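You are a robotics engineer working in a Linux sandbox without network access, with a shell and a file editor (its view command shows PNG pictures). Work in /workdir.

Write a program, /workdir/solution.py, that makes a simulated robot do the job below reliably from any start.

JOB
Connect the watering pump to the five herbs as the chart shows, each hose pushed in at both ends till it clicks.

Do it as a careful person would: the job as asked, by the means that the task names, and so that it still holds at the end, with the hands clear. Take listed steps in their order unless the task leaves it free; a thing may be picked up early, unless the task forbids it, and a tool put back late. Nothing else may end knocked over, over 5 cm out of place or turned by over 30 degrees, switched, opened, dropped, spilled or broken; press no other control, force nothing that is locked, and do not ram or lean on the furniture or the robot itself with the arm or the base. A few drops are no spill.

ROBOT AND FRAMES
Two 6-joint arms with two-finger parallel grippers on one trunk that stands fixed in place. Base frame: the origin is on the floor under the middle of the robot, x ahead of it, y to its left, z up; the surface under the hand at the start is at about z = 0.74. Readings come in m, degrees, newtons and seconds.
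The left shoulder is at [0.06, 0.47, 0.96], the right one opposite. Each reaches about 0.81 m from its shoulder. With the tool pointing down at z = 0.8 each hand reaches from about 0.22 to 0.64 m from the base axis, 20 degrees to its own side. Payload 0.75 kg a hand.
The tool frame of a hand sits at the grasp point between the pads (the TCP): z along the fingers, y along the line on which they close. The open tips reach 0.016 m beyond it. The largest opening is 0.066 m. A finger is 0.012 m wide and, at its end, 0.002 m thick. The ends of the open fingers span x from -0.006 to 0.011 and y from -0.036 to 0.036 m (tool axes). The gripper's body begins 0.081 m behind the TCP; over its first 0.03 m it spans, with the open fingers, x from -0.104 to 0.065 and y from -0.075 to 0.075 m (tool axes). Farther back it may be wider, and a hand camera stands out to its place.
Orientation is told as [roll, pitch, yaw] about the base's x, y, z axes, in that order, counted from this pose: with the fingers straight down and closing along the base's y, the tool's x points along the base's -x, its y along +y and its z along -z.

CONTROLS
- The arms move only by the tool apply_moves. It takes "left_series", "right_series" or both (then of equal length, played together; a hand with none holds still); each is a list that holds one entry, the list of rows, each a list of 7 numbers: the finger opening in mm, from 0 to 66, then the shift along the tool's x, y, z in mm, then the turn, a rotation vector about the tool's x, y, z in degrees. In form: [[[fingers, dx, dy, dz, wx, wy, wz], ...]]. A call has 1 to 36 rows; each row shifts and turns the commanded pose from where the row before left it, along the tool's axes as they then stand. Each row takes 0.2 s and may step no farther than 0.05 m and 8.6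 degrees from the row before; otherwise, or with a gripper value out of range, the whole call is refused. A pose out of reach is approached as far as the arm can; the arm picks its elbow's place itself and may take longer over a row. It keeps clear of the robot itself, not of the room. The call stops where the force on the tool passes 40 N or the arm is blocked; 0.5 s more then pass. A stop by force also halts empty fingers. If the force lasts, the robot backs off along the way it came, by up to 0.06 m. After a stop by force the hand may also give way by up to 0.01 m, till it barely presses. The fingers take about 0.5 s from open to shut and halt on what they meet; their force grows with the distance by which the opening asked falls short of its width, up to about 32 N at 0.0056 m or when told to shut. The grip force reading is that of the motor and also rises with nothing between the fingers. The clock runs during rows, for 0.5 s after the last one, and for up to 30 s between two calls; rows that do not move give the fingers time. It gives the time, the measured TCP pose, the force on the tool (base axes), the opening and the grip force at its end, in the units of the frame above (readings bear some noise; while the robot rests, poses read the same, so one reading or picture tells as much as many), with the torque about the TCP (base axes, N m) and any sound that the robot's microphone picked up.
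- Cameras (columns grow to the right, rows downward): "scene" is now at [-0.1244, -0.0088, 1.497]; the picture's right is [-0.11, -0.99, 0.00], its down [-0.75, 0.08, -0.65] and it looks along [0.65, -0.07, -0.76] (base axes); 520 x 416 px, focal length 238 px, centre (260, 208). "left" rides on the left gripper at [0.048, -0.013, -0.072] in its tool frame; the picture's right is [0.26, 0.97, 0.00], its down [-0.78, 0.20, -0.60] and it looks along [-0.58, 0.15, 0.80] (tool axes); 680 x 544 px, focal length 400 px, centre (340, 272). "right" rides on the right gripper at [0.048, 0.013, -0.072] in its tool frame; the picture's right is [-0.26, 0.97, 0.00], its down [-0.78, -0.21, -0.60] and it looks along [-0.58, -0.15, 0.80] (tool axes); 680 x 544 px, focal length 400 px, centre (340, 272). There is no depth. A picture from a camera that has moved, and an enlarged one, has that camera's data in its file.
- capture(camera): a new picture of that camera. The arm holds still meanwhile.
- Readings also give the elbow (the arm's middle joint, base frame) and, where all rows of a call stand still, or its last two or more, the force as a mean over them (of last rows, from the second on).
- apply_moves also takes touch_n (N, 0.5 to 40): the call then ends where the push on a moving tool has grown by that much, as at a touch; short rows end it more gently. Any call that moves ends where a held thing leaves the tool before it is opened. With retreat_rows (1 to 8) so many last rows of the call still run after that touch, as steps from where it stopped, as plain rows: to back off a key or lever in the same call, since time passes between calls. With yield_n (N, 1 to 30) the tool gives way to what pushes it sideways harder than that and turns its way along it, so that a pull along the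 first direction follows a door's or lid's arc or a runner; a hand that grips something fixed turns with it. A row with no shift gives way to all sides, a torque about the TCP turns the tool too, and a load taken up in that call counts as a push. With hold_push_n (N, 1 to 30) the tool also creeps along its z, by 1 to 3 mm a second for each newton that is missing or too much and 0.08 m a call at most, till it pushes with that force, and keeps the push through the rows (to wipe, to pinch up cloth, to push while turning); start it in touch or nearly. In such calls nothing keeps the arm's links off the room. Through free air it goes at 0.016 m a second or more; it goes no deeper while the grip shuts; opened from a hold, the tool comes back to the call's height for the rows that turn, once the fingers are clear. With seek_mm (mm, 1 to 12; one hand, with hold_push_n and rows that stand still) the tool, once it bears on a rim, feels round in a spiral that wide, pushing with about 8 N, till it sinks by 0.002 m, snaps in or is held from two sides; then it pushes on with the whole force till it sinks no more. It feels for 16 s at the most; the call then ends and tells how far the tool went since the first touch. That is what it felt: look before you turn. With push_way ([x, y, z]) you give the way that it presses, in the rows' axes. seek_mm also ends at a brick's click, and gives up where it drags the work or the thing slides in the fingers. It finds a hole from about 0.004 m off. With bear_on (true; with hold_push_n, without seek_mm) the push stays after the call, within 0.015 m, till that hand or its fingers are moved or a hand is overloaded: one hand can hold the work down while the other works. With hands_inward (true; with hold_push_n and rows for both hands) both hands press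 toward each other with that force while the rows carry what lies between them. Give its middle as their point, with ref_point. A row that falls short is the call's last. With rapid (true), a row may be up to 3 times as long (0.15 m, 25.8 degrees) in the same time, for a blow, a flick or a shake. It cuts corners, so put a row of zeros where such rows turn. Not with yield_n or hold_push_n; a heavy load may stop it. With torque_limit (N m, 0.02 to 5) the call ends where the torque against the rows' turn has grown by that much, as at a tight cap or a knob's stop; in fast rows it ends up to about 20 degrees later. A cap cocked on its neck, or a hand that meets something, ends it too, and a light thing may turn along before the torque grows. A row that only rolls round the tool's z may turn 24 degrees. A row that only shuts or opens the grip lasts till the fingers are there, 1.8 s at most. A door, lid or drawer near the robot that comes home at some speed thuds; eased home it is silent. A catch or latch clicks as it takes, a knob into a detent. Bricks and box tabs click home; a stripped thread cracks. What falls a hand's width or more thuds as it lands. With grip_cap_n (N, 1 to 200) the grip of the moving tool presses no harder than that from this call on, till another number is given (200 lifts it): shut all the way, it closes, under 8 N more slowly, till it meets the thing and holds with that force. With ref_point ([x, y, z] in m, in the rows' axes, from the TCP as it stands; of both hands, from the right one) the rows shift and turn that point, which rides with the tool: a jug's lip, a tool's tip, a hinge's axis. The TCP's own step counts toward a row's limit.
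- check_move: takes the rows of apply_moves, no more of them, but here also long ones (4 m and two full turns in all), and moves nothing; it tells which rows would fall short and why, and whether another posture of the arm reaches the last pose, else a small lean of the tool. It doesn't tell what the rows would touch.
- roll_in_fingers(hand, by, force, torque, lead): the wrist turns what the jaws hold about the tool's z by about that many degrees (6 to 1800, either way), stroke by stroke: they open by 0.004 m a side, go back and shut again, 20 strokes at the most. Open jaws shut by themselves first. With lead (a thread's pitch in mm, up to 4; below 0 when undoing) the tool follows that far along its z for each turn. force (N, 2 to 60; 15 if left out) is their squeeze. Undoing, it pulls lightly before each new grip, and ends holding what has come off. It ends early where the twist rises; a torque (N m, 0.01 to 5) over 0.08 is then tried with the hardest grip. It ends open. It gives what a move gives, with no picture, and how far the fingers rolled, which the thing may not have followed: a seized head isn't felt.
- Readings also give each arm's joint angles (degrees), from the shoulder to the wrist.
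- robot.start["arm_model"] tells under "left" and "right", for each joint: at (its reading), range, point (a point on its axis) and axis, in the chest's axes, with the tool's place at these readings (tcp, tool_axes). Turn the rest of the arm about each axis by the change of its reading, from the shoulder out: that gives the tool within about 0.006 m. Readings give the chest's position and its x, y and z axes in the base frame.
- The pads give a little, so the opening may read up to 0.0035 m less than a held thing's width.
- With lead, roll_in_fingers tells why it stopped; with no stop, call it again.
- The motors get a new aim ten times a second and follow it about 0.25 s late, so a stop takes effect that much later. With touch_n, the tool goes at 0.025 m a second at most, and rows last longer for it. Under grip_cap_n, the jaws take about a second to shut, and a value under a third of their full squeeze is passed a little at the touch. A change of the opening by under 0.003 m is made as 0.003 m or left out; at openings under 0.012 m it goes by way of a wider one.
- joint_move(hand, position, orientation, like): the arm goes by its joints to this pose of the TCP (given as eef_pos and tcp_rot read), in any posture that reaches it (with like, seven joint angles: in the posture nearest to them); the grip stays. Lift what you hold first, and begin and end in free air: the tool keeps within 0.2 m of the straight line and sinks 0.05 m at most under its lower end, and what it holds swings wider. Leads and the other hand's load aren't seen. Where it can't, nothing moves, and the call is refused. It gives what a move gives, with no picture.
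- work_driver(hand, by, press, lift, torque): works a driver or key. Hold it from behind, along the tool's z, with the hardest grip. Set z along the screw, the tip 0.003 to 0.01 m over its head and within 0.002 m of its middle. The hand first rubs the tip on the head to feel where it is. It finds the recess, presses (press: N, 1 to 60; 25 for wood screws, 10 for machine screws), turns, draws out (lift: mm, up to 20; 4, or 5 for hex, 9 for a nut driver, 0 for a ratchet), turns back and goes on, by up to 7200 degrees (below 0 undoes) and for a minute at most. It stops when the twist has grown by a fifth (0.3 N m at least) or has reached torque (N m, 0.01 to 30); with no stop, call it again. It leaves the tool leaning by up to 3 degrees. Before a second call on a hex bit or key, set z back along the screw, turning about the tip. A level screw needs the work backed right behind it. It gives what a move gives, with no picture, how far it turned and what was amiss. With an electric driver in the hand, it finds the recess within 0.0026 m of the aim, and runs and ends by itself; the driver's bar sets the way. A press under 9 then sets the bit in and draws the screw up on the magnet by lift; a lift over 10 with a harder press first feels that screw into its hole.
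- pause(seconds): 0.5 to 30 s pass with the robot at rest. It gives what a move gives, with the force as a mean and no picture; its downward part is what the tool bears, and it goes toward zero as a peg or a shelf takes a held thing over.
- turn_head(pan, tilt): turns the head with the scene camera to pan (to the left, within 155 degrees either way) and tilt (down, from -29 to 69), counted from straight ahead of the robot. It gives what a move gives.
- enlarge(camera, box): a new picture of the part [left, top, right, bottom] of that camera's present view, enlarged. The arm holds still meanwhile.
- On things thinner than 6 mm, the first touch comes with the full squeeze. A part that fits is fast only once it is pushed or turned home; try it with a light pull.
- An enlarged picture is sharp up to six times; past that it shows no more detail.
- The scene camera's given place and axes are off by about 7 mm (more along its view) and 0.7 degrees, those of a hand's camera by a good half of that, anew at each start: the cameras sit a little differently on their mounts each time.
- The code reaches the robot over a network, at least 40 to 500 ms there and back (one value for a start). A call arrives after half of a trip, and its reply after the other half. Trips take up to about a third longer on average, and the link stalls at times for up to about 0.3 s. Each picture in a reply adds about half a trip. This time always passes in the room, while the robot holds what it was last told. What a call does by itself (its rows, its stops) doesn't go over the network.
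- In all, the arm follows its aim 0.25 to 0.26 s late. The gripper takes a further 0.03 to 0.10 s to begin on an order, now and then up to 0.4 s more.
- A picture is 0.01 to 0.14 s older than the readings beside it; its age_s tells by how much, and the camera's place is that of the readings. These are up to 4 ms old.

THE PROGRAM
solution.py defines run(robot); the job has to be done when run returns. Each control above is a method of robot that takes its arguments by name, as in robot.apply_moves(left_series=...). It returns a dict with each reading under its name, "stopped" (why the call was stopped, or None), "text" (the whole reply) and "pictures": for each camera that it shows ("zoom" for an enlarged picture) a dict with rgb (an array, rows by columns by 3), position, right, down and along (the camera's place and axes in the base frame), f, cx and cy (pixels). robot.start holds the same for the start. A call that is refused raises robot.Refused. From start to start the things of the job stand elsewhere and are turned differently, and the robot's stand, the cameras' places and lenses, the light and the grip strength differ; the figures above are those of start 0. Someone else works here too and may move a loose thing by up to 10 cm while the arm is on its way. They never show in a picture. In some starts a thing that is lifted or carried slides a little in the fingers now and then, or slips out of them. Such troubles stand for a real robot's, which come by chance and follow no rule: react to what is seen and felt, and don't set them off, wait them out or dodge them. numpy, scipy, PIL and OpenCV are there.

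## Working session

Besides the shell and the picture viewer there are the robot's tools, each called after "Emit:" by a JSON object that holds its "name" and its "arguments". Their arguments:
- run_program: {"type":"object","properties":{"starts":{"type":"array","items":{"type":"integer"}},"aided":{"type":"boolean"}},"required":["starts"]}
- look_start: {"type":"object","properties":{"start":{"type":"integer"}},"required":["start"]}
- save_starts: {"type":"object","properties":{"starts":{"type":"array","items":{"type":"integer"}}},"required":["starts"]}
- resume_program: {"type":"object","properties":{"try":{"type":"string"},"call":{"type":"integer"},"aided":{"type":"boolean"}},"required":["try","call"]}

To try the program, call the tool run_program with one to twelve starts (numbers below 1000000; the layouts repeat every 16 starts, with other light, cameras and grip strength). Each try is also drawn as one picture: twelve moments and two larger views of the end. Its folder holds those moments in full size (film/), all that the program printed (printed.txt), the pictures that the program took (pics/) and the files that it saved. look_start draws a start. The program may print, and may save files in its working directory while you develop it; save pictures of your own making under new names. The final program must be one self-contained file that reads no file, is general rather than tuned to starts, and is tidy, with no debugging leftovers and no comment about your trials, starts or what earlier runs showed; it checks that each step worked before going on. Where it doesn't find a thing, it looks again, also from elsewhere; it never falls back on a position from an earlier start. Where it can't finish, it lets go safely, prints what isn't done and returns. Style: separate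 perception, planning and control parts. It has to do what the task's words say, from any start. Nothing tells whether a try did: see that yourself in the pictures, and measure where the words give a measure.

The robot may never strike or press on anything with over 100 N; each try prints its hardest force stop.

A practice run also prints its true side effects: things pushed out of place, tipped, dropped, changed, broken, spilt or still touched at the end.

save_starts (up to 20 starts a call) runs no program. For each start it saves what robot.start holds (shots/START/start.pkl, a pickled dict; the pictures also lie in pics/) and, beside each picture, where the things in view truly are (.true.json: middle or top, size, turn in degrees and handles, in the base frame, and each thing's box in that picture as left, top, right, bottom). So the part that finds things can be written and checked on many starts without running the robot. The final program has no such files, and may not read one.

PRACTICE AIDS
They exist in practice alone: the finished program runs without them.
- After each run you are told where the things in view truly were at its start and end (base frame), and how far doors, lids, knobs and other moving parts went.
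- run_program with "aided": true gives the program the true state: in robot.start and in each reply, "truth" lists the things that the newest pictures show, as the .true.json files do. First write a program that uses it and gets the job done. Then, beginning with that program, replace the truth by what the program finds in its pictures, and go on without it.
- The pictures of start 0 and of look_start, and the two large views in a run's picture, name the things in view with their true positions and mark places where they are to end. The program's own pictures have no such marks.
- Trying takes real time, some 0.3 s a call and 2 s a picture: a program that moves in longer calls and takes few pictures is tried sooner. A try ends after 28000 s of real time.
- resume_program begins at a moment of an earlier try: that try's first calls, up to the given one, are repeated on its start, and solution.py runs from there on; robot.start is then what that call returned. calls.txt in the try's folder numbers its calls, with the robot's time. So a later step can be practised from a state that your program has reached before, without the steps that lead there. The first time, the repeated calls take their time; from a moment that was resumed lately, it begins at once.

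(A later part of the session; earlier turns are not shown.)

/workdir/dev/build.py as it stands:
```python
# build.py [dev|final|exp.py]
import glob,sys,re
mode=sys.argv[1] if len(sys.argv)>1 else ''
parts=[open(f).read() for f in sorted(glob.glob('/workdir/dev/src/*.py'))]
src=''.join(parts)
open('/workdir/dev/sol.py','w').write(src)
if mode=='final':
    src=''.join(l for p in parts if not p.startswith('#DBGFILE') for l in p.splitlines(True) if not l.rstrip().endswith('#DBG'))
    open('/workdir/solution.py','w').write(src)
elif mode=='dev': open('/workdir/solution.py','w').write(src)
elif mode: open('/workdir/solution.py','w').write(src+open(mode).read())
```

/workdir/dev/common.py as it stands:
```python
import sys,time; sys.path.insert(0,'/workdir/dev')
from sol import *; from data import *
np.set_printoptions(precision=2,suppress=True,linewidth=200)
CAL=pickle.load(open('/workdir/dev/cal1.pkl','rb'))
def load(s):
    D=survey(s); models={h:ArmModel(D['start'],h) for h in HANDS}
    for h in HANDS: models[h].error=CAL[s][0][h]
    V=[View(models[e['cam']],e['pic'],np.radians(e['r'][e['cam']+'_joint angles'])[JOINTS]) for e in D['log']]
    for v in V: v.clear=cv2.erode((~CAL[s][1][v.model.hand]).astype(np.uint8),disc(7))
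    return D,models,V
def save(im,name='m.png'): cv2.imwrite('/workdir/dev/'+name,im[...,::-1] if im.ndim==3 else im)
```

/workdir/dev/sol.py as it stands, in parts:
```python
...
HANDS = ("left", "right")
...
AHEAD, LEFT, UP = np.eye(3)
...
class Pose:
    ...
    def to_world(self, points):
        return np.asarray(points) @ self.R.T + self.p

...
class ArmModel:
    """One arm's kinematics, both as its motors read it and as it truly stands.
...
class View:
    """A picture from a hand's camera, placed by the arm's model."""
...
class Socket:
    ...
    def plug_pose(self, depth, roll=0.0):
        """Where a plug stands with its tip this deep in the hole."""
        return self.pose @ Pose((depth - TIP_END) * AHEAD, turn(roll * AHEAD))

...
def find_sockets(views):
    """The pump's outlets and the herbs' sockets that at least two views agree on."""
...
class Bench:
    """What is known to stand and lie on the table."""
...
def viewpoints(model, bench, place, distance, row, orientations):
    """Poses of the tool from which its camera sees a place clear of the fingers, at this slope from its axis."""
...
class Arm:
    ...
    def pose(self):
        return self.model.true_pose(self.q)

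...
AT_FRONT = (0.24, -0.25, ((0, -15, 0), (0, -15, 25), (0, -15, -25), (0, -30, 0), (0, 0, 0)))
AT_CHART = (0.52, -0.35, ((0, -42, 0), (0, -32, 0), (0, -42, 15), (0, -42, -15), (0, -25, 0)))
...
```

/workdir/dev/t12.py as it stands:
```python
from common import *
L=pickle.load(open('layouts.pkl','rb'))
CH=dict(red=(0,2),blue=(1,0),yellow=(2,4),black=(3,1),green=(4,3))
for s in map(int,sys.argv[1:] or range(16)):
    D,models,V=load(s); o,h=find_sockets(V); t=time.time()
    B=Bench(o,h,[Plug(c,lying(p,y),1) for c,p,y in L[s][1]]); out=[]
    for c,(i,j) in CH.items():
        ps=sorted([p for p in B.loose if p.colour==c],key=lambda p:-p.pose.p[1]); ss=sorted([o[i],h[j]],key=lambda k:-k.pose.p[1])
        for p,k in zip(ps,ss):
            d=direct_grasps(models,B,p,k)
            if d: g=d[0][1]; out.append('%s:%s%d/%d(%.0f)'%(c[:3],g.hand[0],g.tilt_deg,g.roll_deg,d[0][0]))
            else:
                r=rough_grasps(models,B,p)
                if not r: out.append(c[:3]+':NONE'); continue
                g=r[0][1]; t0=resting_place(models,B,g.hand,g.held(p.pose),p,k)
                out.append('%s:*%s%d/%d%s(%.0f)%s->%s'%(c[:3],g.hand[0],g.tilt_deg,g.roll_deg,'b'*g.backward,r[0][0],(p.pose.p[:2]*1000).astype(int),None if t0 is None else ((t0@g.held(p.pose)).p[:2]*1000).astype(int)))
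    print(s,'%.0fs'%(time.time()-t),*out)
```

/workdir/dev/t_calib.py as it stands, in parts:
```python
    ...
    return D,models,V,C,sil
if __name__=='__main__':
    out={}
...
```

```bash
cd /workdir/dev; sed -i 's/B=Bench(o,h,\[/B=Bench(o,h,{},[/' t12.py; python t12.py | cut -c1-330; cat > t25.py <<'EOF'
from common import *
for s in (0,4,7,1):
    D,models,V=load(s); o,h=find_sockets(V); B=Bench(o,h)
    from sol import AT_CHART,AT_FRONT
    for side in (0,-0.12,0.12):
        place=o[2].pose.to_world([0.3,side,0.1])
        print(s,side,[(hd[0],np.round(t.p,2).tolist()) for hd in HANDS for t in viewpoints(models[hd],B,place,*AT_CHART)][:4])
    print([sum(1 for hd in HANDS for t in viewpoints(models[hd],B,k.pose.p+0.032*UP,*AT_FRONT)) for k in o+h],[sum(1 for hd in HANDS for t in viewpoints(models[hd],B,k.plug_pose(0.012).p,*AT_FRONT)) for k in o+h], [np.round(t.p,2).tolist() for t in viewpoints(models['left'],B,h[0].plug_pose(0.012).p,*AT_FRONT)])
EOF
python t25.py
```

```text
0 1s red:l27/0(0) red:r27/18(2) blu:l22/18(3) blu:r27/-18(4) yel:l27/0(0) yel:r27/0(1) bla:l27/0(0) bla:r27/0(0) gre:l27/10(3) gre:r27/-10(1)
1 1s red:l27/0(0) red:r27/0(0) blu:l27/0(0) blu:*r25/-12(1)[ 252 -398]->[305 -99] yel:l27/0(0) yel:r27/0(0) bla:l27/-10(1) bla:r27/10(3) gre:l27/0(2) gre:r27/0(0)
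2 1s red:l27/0(0) red:r27/18(3) blu:l22/18(5) blu:r22/-18(7) yel:l27/0(0) yel:r27/0(1) bla:l27/0(0) bla:r27/0(1) gre:l27/10(2) gre:r27/-18(2)
3 1s red:l27/0(0) red:r27/0(0) blu:l22/18(4) blu:r27/-18(5) yel:l27/18(3) yel:r27/0(1) bla:l27/-18(4) bla:r27/18(2) gre:l27/0(2) gre:r27/-10(1)
4 1s red:l27/-18(2) red:r22/18(5) blu:l27/18(3) blu:*r0/-12(1)[ 234 -350]->[380 -49] yel:l27/-10(2) yel:r22/0(2) bla:l27/0(0) bla:r27/18(4) gre:l27/18(3) gre:r27/-10(1)
5 1s red:l27/0(0) red:r27/0(0) blu:l27/0(0) blu:r27/0(5) yel:l27/0(0) yel:r27/0(1) bla:l27/-18(2) bla:r27/0(2) gre:l27/0(2) gre:r27/0(0)
6 1s red:l27/-18(2) red:r27/0(0) blu:l27/0(1) blu:*r25/0(0)[ 293 -317]->[280 -49] yel:l27/0(0) yel:r27/10(2) bla:l27/0(1) bla:r27/10(3) gre:l27/0(0) gre:r27/0(0)
7 1s red:l27/0(1) red:r27/0(0) blu:l22/18(4) blu:r27/-18(3) yel:r27/10(1) yel:r27/0(2) bla:l27/-18(2) bla:r27/-18(4) gre:*l25/0(0)[354 173]->[330 100] gre:r27/-10(2)
8 1s red:l27/-18(2) red:r27/0(0) blu:l27/18(4) blu:r27/0(3) yel:l27/-18(2) yel:r27/0(1) bla:*l-12/-32b(9)[461 150]->[405 175] bla:r27/10(1) gre:l27/0(1) gre:r27/0(0)
9 1s red:l27/0(0) red:r27/0(0) blu:*l0/22(3)[215 153]->[280 175] blu:r27/0(1) yel:l22/-18(4) yel:r27/0(1) bla:l27/0(0) bla:r27/18(2) gre:l27/0(2) gre:r27/0(0)
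10 1s red:l27/0(0) red:*r0/22(3)[ 455 -169]->[ 380 -174] blu:l27/0(0) blu:r27/0(1) yel:*l12/-22(5)[458 119]->[380  75] yel:r27/0(1) bla:l27/0(0) bla:r27/0(0) gre:l27/10(3) gre:r27/0(0)
11 1s red:l27/-18(2) red:r27/0(0) blu:l27/0(1) blu:r27/0(3) yel:l27/0(0) yel:r27/0(1) bla:l27/0(0) bla:r27/0(1) gre:l27/10(2) gre:r27/0(0)
12 1s red:l27/-18(4) red:r22/18(5) blu:l27/18(3) blu:r27/-10(2) yel:l27/18(4) yel:r27/0(1) bla:l27/0(0) bla:r27/10(1) gre:r27/-18(3) gre:r27/0(0)
13 1s red:l27/0(1) red:r27/0(0) blu:*l12/22(5)[198  86]->[280 125] blu:*r12/-22(3)[ 201 -467]->[ 305 -399] yel:r27/10(1) yel:r27/0(1) bla:l27/-18(3) bla:r27/0(0) gre:*l25/0(0)[393 189]->[355  75] gre:r27/-10(2)
14 1s red:l27/-18(2) red:r27/0(0) blu:l27/0(1) blu:r27/0(5) yel:l27/0(0) yel:r27/18(3) bla:l27/0(0) bla:r27/0(2) gre:l27/-18(5) gre:r27/0(0)
15 1s red:l22/-18(5) red:r27/18(3) blu:l27/0(0) blu:r27/-18(3) yel:l27/0(0) yel:r27/18(3) bla:l27/-18(2) bla:r27/0(0) gre:*l12/22(5)[193 212]->[280 125] gre:r27/-18(2)
0 0 [('l', [0.42, 0.08, 1.13]), ('r', [0.43, -0.06, 1.12])]
0 -0.12 [('r', [0.43, -0.09, 1.12]), ('r', [0.43, -0.18, 1.12])]
0 0.12 [('l', [0.42, 0.11, 1.13]), ('l', [0.42, 0.2, 1.13])]
[4, 5, 5, 5, 4, 5, 5, 5, 5, 5] [5, 5, 6, 5, 5, 5, 5, 5, 5, 5] [[0.38, 0.29, 0.92], [0.4, 0.26, 0.92], [0.39, 0.33, 0.92], [0.35, 0.29, 0.89], [0.42, 0.29, 0.94]]
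4 0 [('l', [0.42, 0.07, 1.12]), ('l', [0.43, 0.16, 1.12])]
4 -0.12 [('l', [0.43, 0.04, 1.12]), ('r', [0.43, -0.08, 1.13])]
4 0.12 [('l', [0.42, 0.19, 1.12]), ('l', [0.47, 0.19, 1.18]), ('l', [0.44, 0.1, 1.12]), ('l', [0.43, 0.28, 1.12])]
[5, 5, 5, 3, 5, 5, 5, 5, 5, 5] [5, 5, 5, 5, 5, 5, 5, 5, 5, 5] [[0.39, 0.38, 0.91], [0.4, 0.35, 0.91], [0.39, 0.42, 0.91], [0.36, 0.38, 0.89], [0.43, 0.38, 0.93]]
7 0 [('r', [0.42, -0.06, 1.13]), ('r', [0.43, -0.16, 1.13])]
7 -0.12 [('r', [0.43, -0.18, 1.13]), ('r', [0.47, -0.18, 1.19]), ('r', [0.43, -0.28, 1.13]), ('r', [0.45, -0.09, 1.13])]
7 0.12 [('l', [0.43, 0.1, 1.13]), ('r', [0.43, -0.04, 1.13])]
[5, 3, 5, 5, 5, 5, 5, 5, 5, 5] [5, 5, 5, 5, 5, 5, 5, 5, 5, 5] [[0.39, 0.19, 0.92], [0.4, 0.16, 0.92], [0.39, 0.22, 0.92], [0.36, 0.19, 0.89], [0.43, 0.19, 0.93]]
1 0 [('l', [0.48, 0.12, 1.13])]
1 -0.12 [('r', [0.48, -0.14, 1.13])]
1 0.12 [('l', [0.47, 0.14, 1.13]), ('l', [0.48, 0.24, 1.13])]
[4, 3, 3, 3, 3, 5, 5, 4, 5, 5] [5, 4, 3, 4, 5, 5, 5, 5, 5, 5] [[0.44, 0.33, 0.91], [0.45, 0.3, 0.91], [0.44, 0.37, 0.91], [0.41, 0.33, 0.89], [0.48, 0.33, 0.93]]
```

```bash
cd /workdir/dev; sed -i 's/^AT_CHART = .*/AT_CHART = (0.58, -0.35, ((0, -45, 0), (0, -38, 0), (0, -45, 15), (0, -45, -15), (0, -52, 0)))/' src/80_job.py; python build.py dev; python t25.py | grep -v "^\["
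```

```text
0 0 [('l', [0.36, 0.09, 1.14]), ('l', [0.32, -0.02, 1.08]), ('r', [0.37, -0.08, 1.13]), ('r', [0.33, 0.03, 1.08])]
0 -0.12 [('l', [0.36, -0.03, 1.14]), ('r', [0.36, -0.09, 1.13]), ('r', [0.4, -0.09, 1.18]), ('r', [0.37, -0.2, 1.13])]
0 0.12 [('l', [0.35, 0.1, 1.14]), ('l', [0.38, 0.1, 1.19]), ('l', [0.36, 0.21, 1.14]), ('l', [0.32, 0.1, 1.08])]
4 0 [('l', [0.35, 0.07, 1.13]), ('l', [0.36, 0.18, 1.13]), ('l', [0.33, 0.07, 1.08]), ('r', [0.37, 0.02, 1.14])]
4 -0.12 [('l', [0.36, 0.06, 1.13]), ('r', [0.37, -0.1, 1.14]), ('r', [0.33, 0.01, 1.09])]
4 0.12 [('l', [0.36, 0.19, 1.13]), ('l', [0.39, 0.19, 1.18]), ('l', [0.38, 0.08, 1.13]), ('l', [0.36, 0.3, 1.13])]
7 0 [('l', [0.36, -0.01, 1.14]), ('r', [0.36, -0.06, 1.14]), ('r', [0.37, -0.17, 1.14]), ('r', [0.33, -0.06, 1.08])]
7 -0.12 [('r', [0.36, -0.18, 1.14]), ('r', [0.4, -0.18, 1.19]), ('r', [0.37, -0.29, 1.14]), ('r', [0.38, -0.07, 1.14])]
7 0.12 [('l', [0.36, 0.11, 1.14]), ('l', [0.33, -0.0, 1.08]), ('r', [0.36, -0.05, 1.14])]
1 0 [('l', [0.42, 0.13, 1.14]), ('l', [0.38, 0.02, 1.08]), ('r', [0.42, -0.03, 1.14])]
1 -0.12 [('l', [0.42, 0.01, 1.14]), ('r', [0.41, -0.04, 1.14]), ('r', [0.42, -0.15, 1.14]), ('r', [0.38, -0.04, 1.09])]
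1 0.12 [('l', [0.41, 0.14, 1.14]), ('l', [0.44, 0.14, 1.19]), ('l', [0.42, 0.25, 1.14]), ('l', [0.38, 0.14, 1.08])]
```

Emit:
{"name": "run_program", "arguments": {"starts": [0,1,4,13], "aided": true}}

```text
start 0: the program crashed; ended at 165 s after 89 calls; force stops 0; side effects: none; picture: runs/022_start0/film.png
truly, at the start (base frame, m): red hose middle [0.392, 0.049, 0.744]; red plug middle [0.351, 0.32, 0.748], turned 5.0 degrees; red plug middle [0.438, -0.221, 0.748], turned 19.0 degrees; blue hose middle [0.219, 0.039, 0.743]; blue plug middle [0.215, 0.318, 0.748], turned 16.0 degrees; blue plug middle [0.224, -0.239, 0.748], turned 34.0 degrees; yellow hose middle [0.319, -0.089, 0.743]; yellow plug middle [0.305, 0.189, 0.748], turned 18.0 degrees; yellow plug middle [0.333, -0.368, 0.748], turned 26.0 degrees; black hose middle [0.38, -0.028, 0.743]; black plug middle [0.392, 0.248, 0.748], turned 27.0 degrees; black plug middle [0.391, -0.304, 0.748], turned 19.0 degrees; green hose middle [0.252, -0.039, 0.743]; green plug middle [0.259, 0.24, 0.748], turned 17.0 degrees; green plug middle [0.245, -0.317, 0.748], turned 15.0 degrees
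truly, at the end (base frame, m): red hose middle [0.392, 0.049, 0.744]; red plug middle [0.351, 0.32, 0.748], turned 5.0 degrees; red plug middle [0.438, -0.221, 0.748], turned 19.0 degrees; blue hose middle [0.219, 0.039, 0.743]; blue plug middle [0.224, -0.239, 0.748], turned 34.0 degrees; yellow hose middle [0.319, -0.089, 0.743]; yellow plug middle [0.305, 0.189, 0.748], turned 18.0 degrees; yellow plug middle [0.333, -0.368, 0.748], turned 26.0 degrees; black hose middle [0.38, -0.028, 0.743]; black plug middle [0.392, 0.248, 0.748], turned 27.0 degrees; black plug middle [0.391, -0.304, 0.748], turned 19.0 degrees; green hose middle [0.252, -0.039, 0.743]; green plug middle [0.259, 0.24, 0.748], turned 17.0 degrees; green plug middle [0.245, -0.317, 0.748], turned 15.0 degrees
Traceback (most recent call last):
  File "solution.py", line 1771, in run
    Job(robot).run()
    ~~~~~~~~~~~~~~^^
  File "solution.py", line 1758, in run
    self.study_chart(self.survey())
    ~~~~~~~~~~~~~~~~^^^^^^^^^^^^^^^
  File "solution.py", line 1516, in study_chart
    raise Setback("the chart cannot be read")
<run_path>.Setback: the chart cannot be read

start 1: the program ran to its end; ended at 2576 s after 1926 calls; force stops 14, the hardest at 50 N; side effects: none; picture: runs/022_start1/film.png
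truly, at the start (base frame, m): red hose middle [0.396, -0.034, 0.744]; red plug middle [0.394, 0.244, 0.748], turned -88.0 degrees; red plug middle [0.398, -0.313, 0.748], turned 37.0 degrees; blue hose middle [0.281, -0.124, 0.745]; blue plug middle [0.395, 0.116, 0.753], turned 72.0 degrees; blue plug middle [0.251, -0.396, 0.748], turned 38.0 degrees; yellow hose middle [0.385, 0.077, 0.743]; yellow plug middle [0.418, 0.353, 0.748], turned 18.0 degrees; yellow plug middle [0.352, -0.2, 0.748], turned 15.0 degrees; black hose middle [0.458, -0.017, 0.743]; black plug middle [0.455, 0.262, 0.748], turned 19.0 degrees; black plug middle [0.462, -0.295, 0.748], turned 17.0 degrees; green hose middle [0.285, 0.072, 0.743]; green plug middle [0.262, 0.349, 0.748], turned 47.0 degrees; green plug middle [0.307, -0.206, 0.748], turned 38.0 degrees
truly, at the end (base frame, m): red hose middle [0.445, 0.004, 0.76]; red plug middle [0.518, 0.122, 0.78], turned 91.0 degrees; red plug middle [0.518, -0.145, 0.78], turned 89.0 degrees; blue hose middle [0.427, 0.257, 0.762]; blue plug middle [0.517, 0.087, 0.78], turned 87.0 degrees; yellow hose middle [0.476, -0.1, 0.768]; yellow plug middle [0.517, 0.051, 0.78], turned 92.0 degrees; yellow plug middle [0.517, -0.344, 0.78], turned 87.0 degrees; black hose middle [0.464, 0.134, 0.767]; black plug middle [0.518, 0.244, 0.78], turned -85.0 degrees; black plug middle [0.517, 0.013, 0.78], turned -89.0 degrees; green hose middle [0.38, -0.13, 0.758]; green plug middle [0.518, -0.022, 0.78], turned -89.0 degrees
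ts limit at 46 N (the readings are from after the stop); the commanded pose is now the measured one.
While backing away: the left arm stopped: stopped in row 3 (left hand): the force on the tool passed its limit at 46 N (the readings are from after the stop); the commanded pose is now the measured one.
Trying again: the left arm stopped: stopped in row 2 (left hand): the force on the tool passed its limit at 47 N (the readings are from after the stop); the commanded pose is now the measured one.
While backing away: the left arm stopped: stopped in row 3 (left hand): the force on the tool passed its limit at 47 N (the readings are from after the stop); the commanded pose is now the measured one.
While backing away: the left arm stopped: stopped in row 4 (left hand): the force on the tool passed its limit at 46 N (the readings are from after the stop); the commanded pose is now the measured one.
Trying again: the left arm stopped: stopped in row 2 (left hand): the force on the tool passed its limit at 50 N (the readings are from after the stop); the commanded pose is now the measured one.
Trying again: the right arm stopped: stopped in row 4 (right hand): the arm was blocked; the commanded pose is now the measured one.
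Trying again: the left arm stopped: stopped in row 13 (left hand): the force on the tool passed its limit at 40 N (the readings are from after the stop); the commanded pose is now the measured one.
Trying again: the left arm stopped: stopped in row 3 (left hand): the arm was blocked; the commanded pose is now the measured one.
While backing away: the left arm stopped: stopped in row 4 (left hand): the force on the tool passed its limit at 40 N (the readings are from after the stop); the commanded pose is now the measured one.
While backing away: the left arm stopped: stopped in row 4 (left hand): the force on the tool passed its limit at 40 N (the readings are from after the stop); the commanded pose is now the measured one.
Trying again: no loose yellow plug is in sight.
Trying again: no loose yellow plug is in sight.
Trying again: no loose yellow plug is in sight.
Trying again: no loose yellow plug is in sight.
Trying again: no loose yellow plug is in sight.
Trying again: no loose yellow plug is in sight.
Trying again: no loose yellow plug is in sight.
Trying again: no loose yellow plug is in sight.
Trying again: no loose yellow plug is in sight.
Trying again: no loose yellow plug is in sight.
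Trying again: no loose yellow plug is in sight.

start 4: the program crashed; ended at 143 s after 81 calls; force stops 0; side effects: none; picture: runs/022_start4/film.png
truly, at the start (base frame, m): red hose middle [0.446, -0.052, 0.743]; red plug middle [0.438, 0.227, 0.748], turned 22.0 degrees; red plug middle [0.453, -0.33, 0.748], turned 31.0 degrees; blue hose middle [0.231, -0.071, 0.743]; blue plug middle [0.224, 0.208, 0.748], turned 22.0 degrees; blue plug middle [0.239, -0.349, 0.748], turned 42.0 degrees; yellow hose middle [0.373, 0.178, 0.745]; yellow plug middle [0.437, 0.449, 0.748], turned -22.0 degrees; yellow plug middle [0.316, -0.094, 0.748], turned 166.0 degrees; black hose middle [0.387, 0.131, 0.746]; black plug middle [0.36, 0.407, 0.748], turned -2.0 degrees; black plug middle [0.422, -0.145, 0.748], turned -175.0 degrees; green hose middle [0.238, 0.097, 0.743]; green plug middle [0.221, 0.375, 0.748], turned 21.0 degrees; green plug middle [0.253, -0.181, 0.748], turned 21.0 degrees
truly, at the end (base frame, m): red hose middle [0.446, -0.052, 0.743]; red plug middle [0.438, 0.227, 0.748], turned 22.0 degrees; red plug middle [0.453, -0.33, 0.748], turned 31.0 degrees; blue hose middle [0.231, -0.071, 0.743]; blue plug middle [0.224, 0.208, 0.748], turned 22.0 degrees; blue plug middle [0.239, -0.349, 0.748], turned 42.0 degrees; yellow hose middle [0.373, 0.178, 0.745]; yellow plug middle [0.437, 0.449, 0.748], turned -22.0 degrees; yellow plug middle [0.316, -0.094, 0.748], turned 166.0 degrees; black hose middle [0.387, 0.131, 0.746]; black plug middle [0.36, 0.407, 0.748], turned -2.0 degrees; black plug middle [0.422, -0.145, 0.748], turned -175.0 degrees; green hose middle [0.238, 0.097, 0.743]; green plug middle [0.221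, 0.375, 0.748], turned 21.0 degrees; green plug middle [0.253, -0.181, 0.748], turned 21.0 degrees
Traceback (most recent call last):
  File "solution.py", line 1771, in run
    Job(robot).run()
    ~~~~~~~~~~~~~~^^
  File "solution.py", line 1758, in run
    self.study_chart(self.survey())
    ~~~~~~~~~~~~~~~~^^^^^^^^^^^^^^^
  File "solution.py", line 1516, in study_chart
    raise Setback("the chart cannot be read")
<run_path>.Setback: the chart cannot be read

start 13: the program ran to its end; ended at 859 s after 650 calls; force stops 1, the hardest at 40 N; side effects: none; picture: runs/022_start13/film.png
truly, at the start (base frame, m): red hose middle [0.327, -0.022, 0.743]; red plug middle [0.28, 0.252, 0.748], turned 38.0 degrees; red plug middle [0.371, -0.298, 0.748], turned 44.0 degrees; blue plug middle [0.197, 0.09, 0.748], turned 16.0 degrees; yellow hose middle [0.292, -0.219, 0.744]; yellow plug middle [0.223, 0.039, 0.748], turned -48.0 degrees; yellow plug middle [0.288, -0.495, 0.748], turned 42.0 degrees; black hose middle [0.404, -0.161, 0.743]; black plug middle [0.428, 0.116, 0.748], turned 14.0 degrees; black plug middle [0.379, -0.439, 0.748], turned 11.0 degrees; green hose middle [0.301, -0.064, 0.744]; green plug middle [0.391, 0.196, 0.748], turned 140.0 degrees; green plug middle [0.269, -0.331, 0.748], turned 34.0 degrees
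truly, at the end (base frame, m): red hose middle [0.345, -0.131, 0.755]; red plug middle [0.468, -0.028, 0.78], turned -89.0 degrees; red plug middle [0.468, -0.295, 0.78], turned 107.0 degrees; blue hose middle [0.333, 0.069, 0.759]; blue plug middle [0.468, 0.195, 0.78], turned -90.0 degrees; blue plug middle [0.468, -0.064, 0.78], turned -90.0 degrees; yellow hose middle [0.365, -0.298, 0.758]; yellow plug middle [0.467, -0.1, 0.78], turned -91.0 degrees; yellow plug middle [0.468, -0.496, 0.78], turned -87.0 degrees; black hose middle [0.36, -0.072, 0.757]; black plug middle [0.468, 0.095, 0.78], turned 86.0 degrees; black plug middle [0.468, -0.136, 0.78], turned 147.0 degrees; green hose middle [0.376, -0.25, 0.76]; green plug middle [0.468, -0.172, 0.78], turned -91.0 degrees; green plug middle [0.468, -0.395, 0.78], turned 90.0 degrees
Trying again: the fingers did not close on the blue plug alone.
While backing away: the right arm stopped: stopped in row 3 (right hand): the force on the tool passed its limit at 40 N (the readings are from after the stop); the commanded pose is now the measured one.
Trying again: the blue plug cannot be reached.
Trying again: the blue plug cannot be reached.
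Trying again: the blue plug cannot be reached.
Trying again: the blue plug cannot be reached.
Trying again: the blue plug cannot be reached.
Trying again: the right arm stopped: stopped in row 3 (right hand): the arm was blocked; the commanded pose is now the measured one.
```

```bash
cd /workdir/runs; cat 022_start0/out.txt | cut -c1-200; echo; cat 022_start4/out.txt | cut -c1-200 | head; cat > /workdir/dev/vw.py <<'EOF'
from common import *
import sol
sol.dbg=lambda *a: print('   ',*a)
def kept(run):
    d=glob.glob(f'/workdir/runs/{run}')[0]; s=int(d.split('start')[1])
    st=pickle.load(open(f'/workdir/shots/{s%16}/start.pkl','rb'))
    out={}
    with open(d+'/views.pkl','rb') as f:
        while True:
            try: e=pickle.load(f)
            except EOFError: break
            out[e['n']]=e
    return st,out
def view_of(st,e):
    m=ArmModel(st,e['hand']); m.error=e['error']
    if 'mount' in e: m.mount=Pose(*e['mount'])
    v=View.__new__(View); v.model=m; v.rgb=cv2.imdecode(e['rgb'],1); v.f=e['f']; v.centre=e['centre']; v.q=e['q']; v.opening=e['width']; v.place(); v.truth=e['truth']
    if 'camera' in e: v.camera=Pose(*e['camera']); v.tool=Pose(*e['tool'])
    return v
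def montage(ims,cols,scale,name='m.png'):
    ims=[cv2.resize(i,None,fx=scale,fy=scale,interpolation=cv2.INTER_AREA) for i in ims]
    while len(ims)%cols: ims.append(np.zeros_like(ims[0]))
    save(np.vstack([np.hstack(ims[i:i+cols]) for i in range(0,len(ims),cols)]),name)
def upright(v,text=''):
    im=np.ascontiguousarray(v.rgb[::-1,::-1]); cv2.putText(im,text,(5,530),0,0.9,(255,255,255),2); return im
if __name__=='__main__':
    st,K=kept(sys.argv[1]); sel=sys.argv[4:]
    E=[e for n,e in K.items() if str(n) in sel or e['kind'] in sel]
    montage([upright(view_of(st,e),'%d %s %s'%(e['n'],e['kind'],e.get('colour',''))) for e in E[:24]],int(sys.argv[2]),float(sys.argv[3]))
EOF
cd /workdir/dev; python vw.py 022_start0 3 0.7 chart
```

```text
slack [0.38, 1.11, 1.15, 0.32, 0.15, 0.48]
slack [0.57, 1.58, 0.45, 0.38, 0.36, 0.36]
calibration 0.42 sockets 5 5
likeness [[99, 34, 12, -5, -5], [33, 98, 58, -5, 1], [8, 64, 98, 13, 42], [-4, -1, 13, 98, -9], [-3, 7, 50, 1, 96]]
likeness [[99, 33, 10, -8, -6], [31, 97, 58, -6, -3], [10, 66, 98, 18, 40], [-10, -4, 13, 99, -9], [-1, 7, 50, 2, 98]]
likeness [[99, 33, 11, -7, -6], [30, 98, 56, -10, -2], [10, 64, 98, 13, 41], [-2, -5, 9, 99, -9], [-3, 8, 51, 1, 95]]
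likeness [[2, 53, 98, -10, 7], [94, 8, 4, -6, 9], [5, 2, 9, 15, 97], [6, 99, 53, -7, -1], [-1, -5, -5, 98, 15]]

slack [0.73, 1.45, 0.88, 0.27, 0.27, 0.41]
slack [0.42, 1.09, 1.23, 0.3, 0.02, 0.33]
calibration 0.55 sockets 5 5
likeness [[96, 25, 15, 0, 1], [25, 98, 60, -2, 3], [18, 58, 99, 26, 47], [17, -9, 19, 98, -3], [-2, 5, 49, 3, 98]]
likeness [[99, 26, 12, -6, 1], [25, 98, 57, -3, 2], [12, 59, 98, 23, 48], [12, -7, 23, 99, -2], [-6, -2, 44, -3, 99]]
likeness [[98, 25, 13, 0, -1], [24, 98, 58, -1, 2], [13, 57, 98, 22, 47], [18, -8, 22, 98, -2], [-2, 0, 46, 0, 98]]
```

View /workdir/dev/m.png

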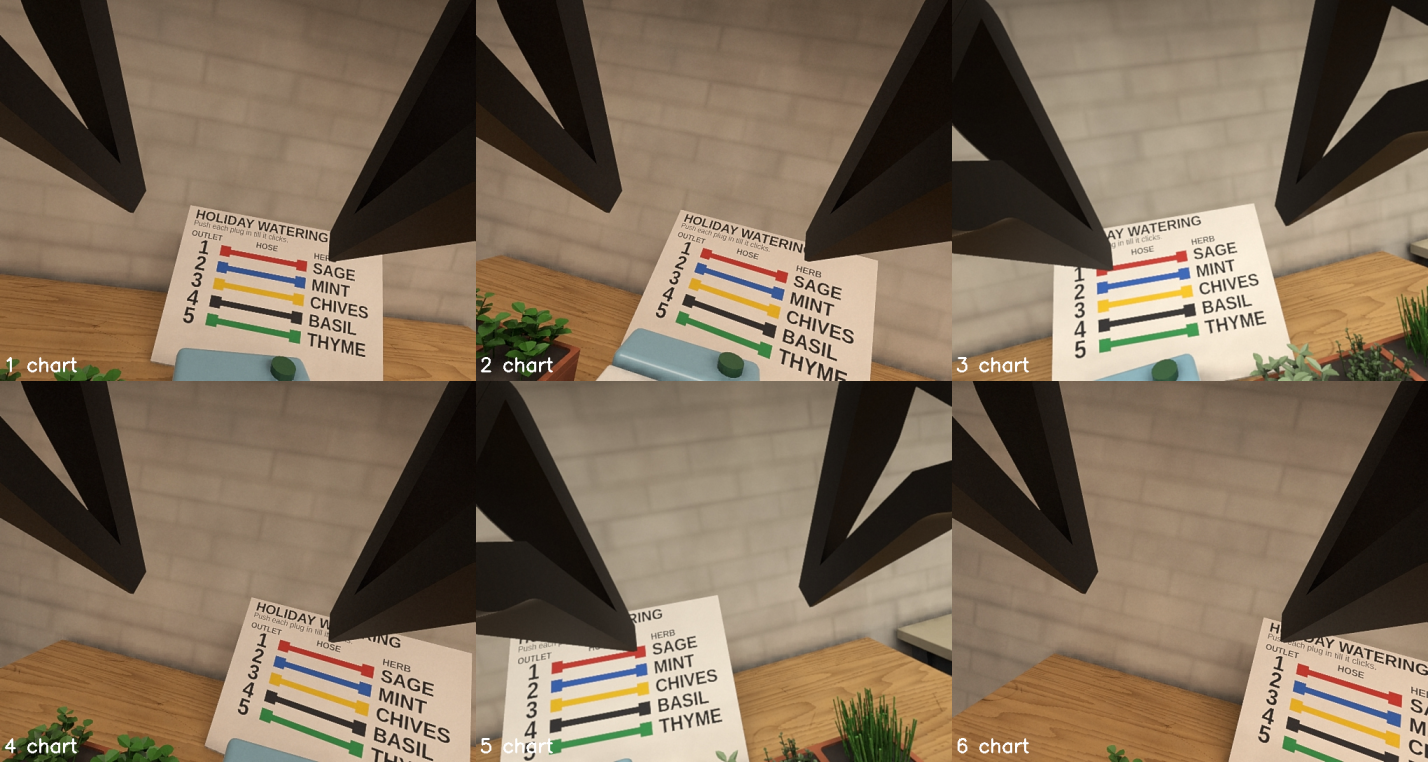

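```bash
cd /workdir/runs; grep -v "glide\|^sight\|^held\|pick sees\|^down\|likeness" 022_start13/out.txt | cut -c1-170 | awk '/  push|  enter|  relaxed/{gsub(/ +/," "); printf "%s;", $0; next}{print}' | cut -c1-700 | head -120
```

```text
slack [0.33, 1.41, 0.86, 0.38, 0.14, 0.34]
slack [0.47, 1.55, 0.29, 0.46, 0.69, 0.42]
calibration 0.45 sockets 5 5
chart {'red': (0, 2), 'blue': (1, 0), 'yellow': (2, 4), 'black': (3, 1), 'green': (4, 3)}
locate black [ 375.6 -442.   748. ] [('red', 368, -300, 0.91), ('bla', 376, -441, 0.75)]
PLAN black [ 479.  -141.8  780. ] [ 376.4 -441.6  748. ] Grasp(hand='right', tilt_deg=27, roll_deg=0, backward=False, along=0.0, depth=0.0055) t 91.2
grip 0.0148 x 4.5 z 14.5 tilt 27.0
roll 0 cost 0.0
 enter [1. 0.2 0.9] [-2.9, -2.5, 1.1]; enter [ 2.7 0.3 -0.4] [-6.8, -5.0, 1.3]; enter [ 4.4 0. -0.3] [-8.7, -1.9, 0.3]; push 5 [ 8.2 0.3 -0.3] [-14.7, -7.0, 4.1]; push 11 [ 9.6 0.3 -0.3] [-15.6, -4.0, 3.7];SOUND 127.9 heard: snap
 push 16 [13.1 0.2 -0.4] [-15.6, -1.1, -1.8]; relaxed [13.2 0.6 -0.3] [-0.7, -0.7, -1.4];DONE black t 135.3
locate black [429.  108.6 748. ] [('gre', 394, 190, 0.88), ('bla', 469, 230, 0.53), ('bla', 469, 230, 0.53)]
check left hand would fall short: row 24 (row 24: joint 6 at its end (1 is at the shoulder); short by 0.024 m and 1.0 degrees; another posture of the arm reaches the last
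PLAN black [481.5  88.9 780. ] [469.4 230.  748. ] Grasp(hand='left', tilt_deg=-12, roll_deg=-32, backward=True, along=0.0, depth=0.0055) t 143.3
grip 0.0155 x 5.0 z 15.5 tilt 168.0
roll 0 cost 0.0
laid [354.4 125.3 749.1]
locate black [354.4 125.3 748. ] [('red', 285, 246, 0.89), ('gre', 410, 183, 0.86), ('bla', 363, 137, 0.85)]
PLAN black [481.5  88.9 780. ] [363.  137.4 748. ] Grasp(hand='left', tilt_deg=27, roll_deg=0, backward=False, along=0.0, depth=0.0055) t 178.5
grip 0.0155 x 4.0 z 11.2 tilt 27.0
roll 0 cost 0.1
 enter [0.3 1. 0.3] [-4.4, 4.9, 1.8]; enter [ 2.7 0.6 -0.1] [-4.8, 3.8, 1.7]; enter [ 4.5 0.3 -0.2] [-10.3, 4.9, 2.0]; push 5 [ 7.6 0.1 -0.4] [-14.6, 9.1, 4.9]; push 11 [ 8.1 -0. -0.5] [-16.5, 6.0, 3.7]; push 16 [ 9.2 -0.3 -0.7] [-21.5, 6.0, 3.6];SOUND 211.0 heard: snap
 push 20 [13.1 -0.3 -0.8] [-21.7, 4.1, -0.3]; relaxed [12.6 0.6 -0.3] [-0.4, 1.3, -2.3];DONE black t 218.3
locate green [410.4 183.4 748. ] [('red', 284, 247, 0.82), ('gre', 410, 183, 0.87)]
PLAN green [ 478.5 -177.9  780. ] [410.  183.6 748. ] Grasp(hand='left', tilt_deg=25, roll_deg=0, backward=False, along=0.0, depth=0.0055) t 223.2
grip 0.0148 x 3.0 z 10.5 tilt 25.0
roll -32 cost inf
laid [354.7  73.  751.9]
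locate green [354.7  73.  748. ] [('red', 285, 246, 0.9), ('red', 285, 246, 0.9), ('gre', 344, 113, 0.85)]
PLAN green [ 478.5 -177.9  780. ] [344.6 113.6 748. ] Grasp(hand='right', tilt_deg=27, roll_deg=0, backward=False, along=0.0, depth=0.0055) t 256.4
grip 0.0148 x 4.2 z 11.3 tilt 27.0
roll 0 cost 0.1
 enter [ 1.1 0. -0.3] [-4.5, -3.3, 3.0]; enter [ 2.3 0.1 -0.4] [-6.5, -2.2, 2.1]; enter [ 5.5 0. -0.3] [-8.7, -3.2, 0.6]; push 5 [ 7.4 0.1 -0.5] [-16.6, -7.3, 6.1]; push 11 [ 8.4 -0.1 -0.4] [-21.4, -7.1, 4.5]; push 16 [11. 0.1 -0.1] [-19.8, -4.5, 1.9];SOUND 291.6 heard: snap
 push 20 [12.7 -0.2 -0.3] [-22.6, -3.1, -0.5]; relaxed [12.5 0.2 -0.2] [-1.9, -1.2, -1.9];DONE green t 299.1
locate green [ 266.4 -332.4  748. ] [('red', 367, -300, 0.86), ('blu', 201, -467, 0.84), ('blu', 201, -467, 0.84), ('gre', 264, -359, 0.8)]
PLAN green [ 476.2 -401.2  780. ] [ 264.6 -359.   748. ] Grasp(hand='right', tilt_deg=27, roll_deg=-10, backward=False, along=0.0, depth=0.0055) t 303.8
grip 0.0151 x 3.9 z 12.3 tilt 27.0
roll -16 cost 0.9
 enter [ 0.5 0.2 -0.1] [-4.6, -1.5, 2.0]; enter [ 3.1 0.2 -0.1] [-5.8, -0.6, 1.7]; enter [ 5.1 0.1 -0.5] [-9.9, -1.9, 0.2]; push 5 [ 7.7 -0.1 -0.8] [-18.5, -1.5, 8.0]; push 11 [ 9. -0.5 -1.5] [-20.5, -0.5, 5.0]; push 16 [10.7 -0.5 -1.5] [-20.2, -0.7, 3.2];SOUND 341.2 heard: snap
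 push 20 [12.5 -0.2 -0.9] [-20.9, -0.3, -1.0]; relaxed [12.8 0.1 -0.8] [-1.1, 1.4, -1.9];DONE green t 348.7
locate red [285.  246.6 748. ] [('red', 284, 247, 0.83)]
PLAN red [480.2 -33.8 780. ] [284.6 247.  748. ] Grasp(hand='left', tilt_deg=27, roll_deg=0, backward=False, along=0.0, depth=0.0055) t 355.3
grip 0.0148 x 3.7 z 10.7 tilt 27.0
roll -16 cost 1.3
 enter [ 0.8 -0.2 0. ] [-5.0, 7.9, 1.8]; enter [ 3.3 -0.2 -0.7] [-9.6, 7.9, 1.7]; enter [ 4.4 -0.3 -0.7] [-12.1, 7.9, 0.5]; push 5 [ 8. -0.3 -1.1] [-15.5, 13.1, 5.1]; push 11 [ 9.1 -0.7 -1. ] [-20.2, 13.5, 5.0];SOUND 390.2 heard: snap
 push 16 [12.6 -0.6 -1.1] [-16.4, 1.6, 0.9]; relaxed [12.5 -0. -0.8] [0.3, -0.6, -0.4];DONE red t 397.6
locate red [ 367.6 -300.6  748. ] [('red', 383, -368, 0.78), ('yel', 288, -491, 0.63), ('yel', 288, -492, 0.67)]
PLAN red [ 477.3 -301.1  780. ] [ 383.  -368.6  748. ] Grasp(hand='right', tilt_deg=27, roll_deg=0, backward=False, along=0.0, depth=0.0055) t 405.4
grip 0.0151 x 3.4 z 10.6 tilt 27.0
roll -8 cost 0.2
 enter [ 0.4 0.1 -0.2] [-4.8, -2.2, 2.0]; enter [ 3.1 0.2 -0.3] [-5.9, -0.5, 1.2]; enter [ 5.3 0.2 -0.4] [-8.3, -0.7, -0.1]; push 5 [ 8.2 0.3 -0.9] [-16.7, -4.2, 9.0]; push 11 [ 8.9 0.1 -0.9] [-21.6, -4.9, 6.4]; push 16 [ 9.5 0.2 -0.9] [-24.5, -2.6, 4.0];SOUND 440.8 heard: snap
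 push 20 [12.3 0.1 -0.3] [-20.5, -1.9, -1.6]; relaxed [12.4 0.4 -0.2] [0.7, 1.5, -1.1];DONE red t 448.0
locate yellow [225.  34. 748.] [('blu', 195, 86, 0.86), ('yel', 206, 33, 0.81)]
PLAN yellow [ 479.4 -105.9  780. ] [206.6  33.6 748. ] Grasp(hand='right', tilt_deg=22, roll_deg=18, backward=False, along=0.0, depth=0.0055) t 459.2
grip 0.0158 x 4.5 z 14.2 tilt 22.0
roll 0 cost 0.0
 enter [0.5 0.2 0.5] [-5.8, -4.3, 1.2]; enter [ 2.8 -0.1 0. ] [-7.2, -4.4, 1.2]; enter [ 6.4 -0.3 -0.1] [-10.8, -5.5, 0.2]; push 5 [ 7.9 -0.3 -0.4] [-15.4, -9.7, 4.9]; push 11 [ 8.7 -0.4 -0.5] [-17.7, -6.6, 2.3];SOUND 497.9 heard: snap
 push 16 [11.9 -0.6 -0.3] [-18.3, -4.6, -1.4]; relaxed [11.8 -0.2 -0.3] [1.1, 1.6, -0.2];DONE yellow t 505.2
locate yellow [ 288.  -492.6  748. ] [('blu', 202, -467, 0.83), ('yel', 285, -547, 0.71)]
PLAN yellow [ 475. -501.  780.] [ 285.6 -547.8  748. ] Grasp(hand='right', tilt_deg=27, roll_deg=0, backward=False, along=0.0, depth=0.0055) t 510.5
grip 0.0148 x 3.4 z 11.6 tilt 27.0
roll 16 cost 1.4
 enter [ 0.4 0.8 -0.6] [-4.1, 0.7, 1.9]; enter [ 2.9 1.2 -0.5] [-6.8, 1.9, 1.4]; enter [ 4.9 0.8 -0.5] [-10.1, -0.2, 0.3]; push 5 [ 8.2 0.9 -0.6] [-17.5, 0.5, 7.2]; push 11 [ 8.8 1. -0.8] [-20.6, -0.5, 6.1]; push 16 [11.2 0.9 -0.4] [-21.3, 1.9, 1.3];SOUND 550.9 heard: snap
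 push 20 [12.4 1. -0.3] [-19.0, 0.6, -0.7]; relaxed [12.6 0.9 -0.2] [1.6, 1.4, -5.1];DONE yellow t 558.3
locate blue [ 202.  -467.6  748. ] [('blu', 202, -468, 0.84)]
check right hand would fall short: row 18 (row 18: the arm would meet the robot's body; short by 0.019 m and 0.0 degrees; no clear posture reaches the last pose from here
PLAN blue [479.7 -69.7 780. ] [ 202.  -468.4  748. ] Grasp(hand='right', tilt_deg=12, roll_deg=-22, backward=False, along=0.0, depth=0.0055) t 563.3
grip 0.0115 x 4.6 z 21.5 tilt 12.0
SETBACK the fingers did not close on the blue plug alone
STOP time: 579.8
left_eef_pos: [0.2928, 0.4302, 1.0221]
left_tcp_rot: [1.6, 1.7, -1.0]
left_wrist_force: [-1.0, 0.1, 0.3]
left_moment: [0.0, 0.0, -0.01]
left_grip_width: 0.0659
left_grasp_force: 0.2
left_joint angles: [10.8, -21.5, 0.0, 119.0, -1.3, 84.5, 9.8]
left_elbow: [0.007, 0.4802, 1.2609]
right_eef_pos: [0.2143, -0.4641, 0.7698]
right_tcp_rot: [-22.1, -10.5, -86.4]
right_wrist_force: [1.0, 0.6, 
locate blue [ 201.2 -468.4  748. ] [('blu', 200, -469, 0.84)]
check right hand would fall short: row 16 (row 16: the arm would meet the robot's body; short by 0.013 m and 0.0 degrees; no clear posture reaches the last pose from here
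check right hand would fall short: row 14 (row 14: the arm would meet the robot's body; short by 0.016 m and 0.0 degrees; no clear posture reaches the last pose from here
check right hand would fall short: row 15 (row 15: the arm would meet the robot's body; short by 0.022 m and 0.0 degrees; no clear posture reaches the last pose from here
check right hand would fall short: row 16 (row 16: the arm would meet the robot's body; short by 0.013 m and 0.0 degrees; no clear posture reaches the last pose from here
check right hand would fall short: row 18 (row 18: the arm would meet the robot's body; short by 0.011 m and 0.0 degrees; no clear posture reaches the last pose from here
check right hand would fall short: row 18 (row 18: the arm would meet the robot's body; short by 0.021 m and 0.0 degrees; no clear posture reaches the last pose from here
check right hand would fall short: row 14 (row 14: the arm would meet the robot's body; short by 0.016 m and 0.0 degrees; no clear posture reaches the last pose from here
check right hand would fall short: row 20 (row 20: the arm would meet the robot's body; short by 0.027 m and 0.0 degrees; no clear posture reaches the last pose from here
PLAN blue [479.7 -69.7 780. ] [ 200. -469.  748.] None t 594.5
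SETBACK the blue plug cannot be reached
locate blue [ 200. -469.  748.] [('blu', 199, -468, 0.82)]
check right hand would fall short: row 15 (row 15: the arm would meet the robot's body; short by 0.015 m and 0.0 degrees; no clear posture reaches the last pose from here
check right hand would fall short: row 16 (row 16: the arm would meet the robot's body; short by 0.013 m and 0.0 degrees; no clear posture reaches the last pose from here
check right hand would fall short: row 15 (row 15: the arm would meet the robot's body; short by 0.022 m and 0.0 degrees; no clear posture reaches the last pose from here
check right hand would fall short: row 15 (row 15: the arm would meet the robot's body; short by 0.014 m and 0.0 degrees; no clear posture reaches the last pose from here
check right hand would fall short: row 18 (row 18: the arm would meet the robot's body; short by 0.011 m and 0.0 degrees; no clear posture reaches the last pose from here
check right hand would fall short: row 18 (row 18: the arm would meet the robot's body; short by 0.023 m and 0.0 degrees; no clear posture reaches the last pose from here
check right hand would fall short: row 14 (row 14: the arm would meet the robot's body; short by 0.016 m and 0.0 degrees; no clear posture reaches the last pose from here
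check right hand would fall short: row 20 (row 20: the arm would meet the robot's body; short by 0.027 m and 0.0 degrees; no clear posture reaches the last pose from here
PLAN blue [479.7 -69.7 780. ] [ 199.6 -468.6  748. ] None t 602.1
SETBACK the blue plug cannot be reached
locate blue [ 199.6 -468.6  748. ] [('blu', 200, -468, 0.84)]
check right hand would fall short: row 14 (row 14: the arm would meet the robot's body; short by 0.014 m and 0.0 degrees; no clear posture reaches the last pose from here
check right hand would fall short: row 15 (row 15: the arm would meet the robot's body; short by 0.019 m and 0.0 degrees; no clear posture reaches the last pose from here
check right hand would fall short: row 16 (row 16: the arm would meet the robot's body; short by 0.013 m and 0.0 degrees; no clear posture reaches the last pose from here
check right hand would fall short: row 18 (row 18: the arm would meet the robot's body; short by 0.018 m and 0.0 degrees; no clear posture reaches the last pose from here
check right hand would fall short: row 15 (row 15: the arm would meet the robot's body; short by 0.013 m and 0.0 degrees; no clear posture reaches the last pose from here
check right hand would fall short: row 18 (row 18: the arm would meet the robot's body; short by 0.013 m and 0.0 degrees; no clear posture reaches the last pose from here
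check right hand would fall short: row 14 (row 14: the arm would meet the robot's body; short by 0.016 m and 0.0 degrees; no clear posture reaches the last pose from here
check right hand would fall short: row 20 (row 20: the arm would meet the robot's body; short by 0.024 m and 0.0 degrees; no clear posture reaches the last pose from here
PLAN blue [479.7 -69.7 780. ] [ 200.  -468.6  748. ] None t 609.9
SETBACK the blue plug cannot be reached
locate blue [ 200.  -468.6  748. ] [('blu', 199, -469, 0.85)]
check right hand would fall short: row 15 (row 15: the arm would meet the robot's body; short by 0.014 m and 0.0 degrees; no clear posture reaches the last pose from here
check right hand would fall short: row 16 (row 16: the arm would meet the robot's body; short by 0.012 m and 0.0 degrees; no clear posture reaches the last pose from here
check right hand would fall short: row 15 (row 15: the arm would meet the robot's body; short by 0.021 m and 0.0 degrees; no clear posture reaches the last pose from here
check right hand would fall short: row 15 (row 15: the arm would meet the robot's body; short by 0.013 m and 0.0 degrees; no clear posture reaches the last pose from here
check right hand would fall short: row 18 (row 18: the arm would meet the robot's body; short by 0.01 m and 0.0 degrees; no clear posture reaches the last pose from here;
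check right hand would fall short: row 18 (row 18: the arm would meet the robot's body; short by 0.021 m and 0.0 degrees; no clear posture reaches the last pose from here
```

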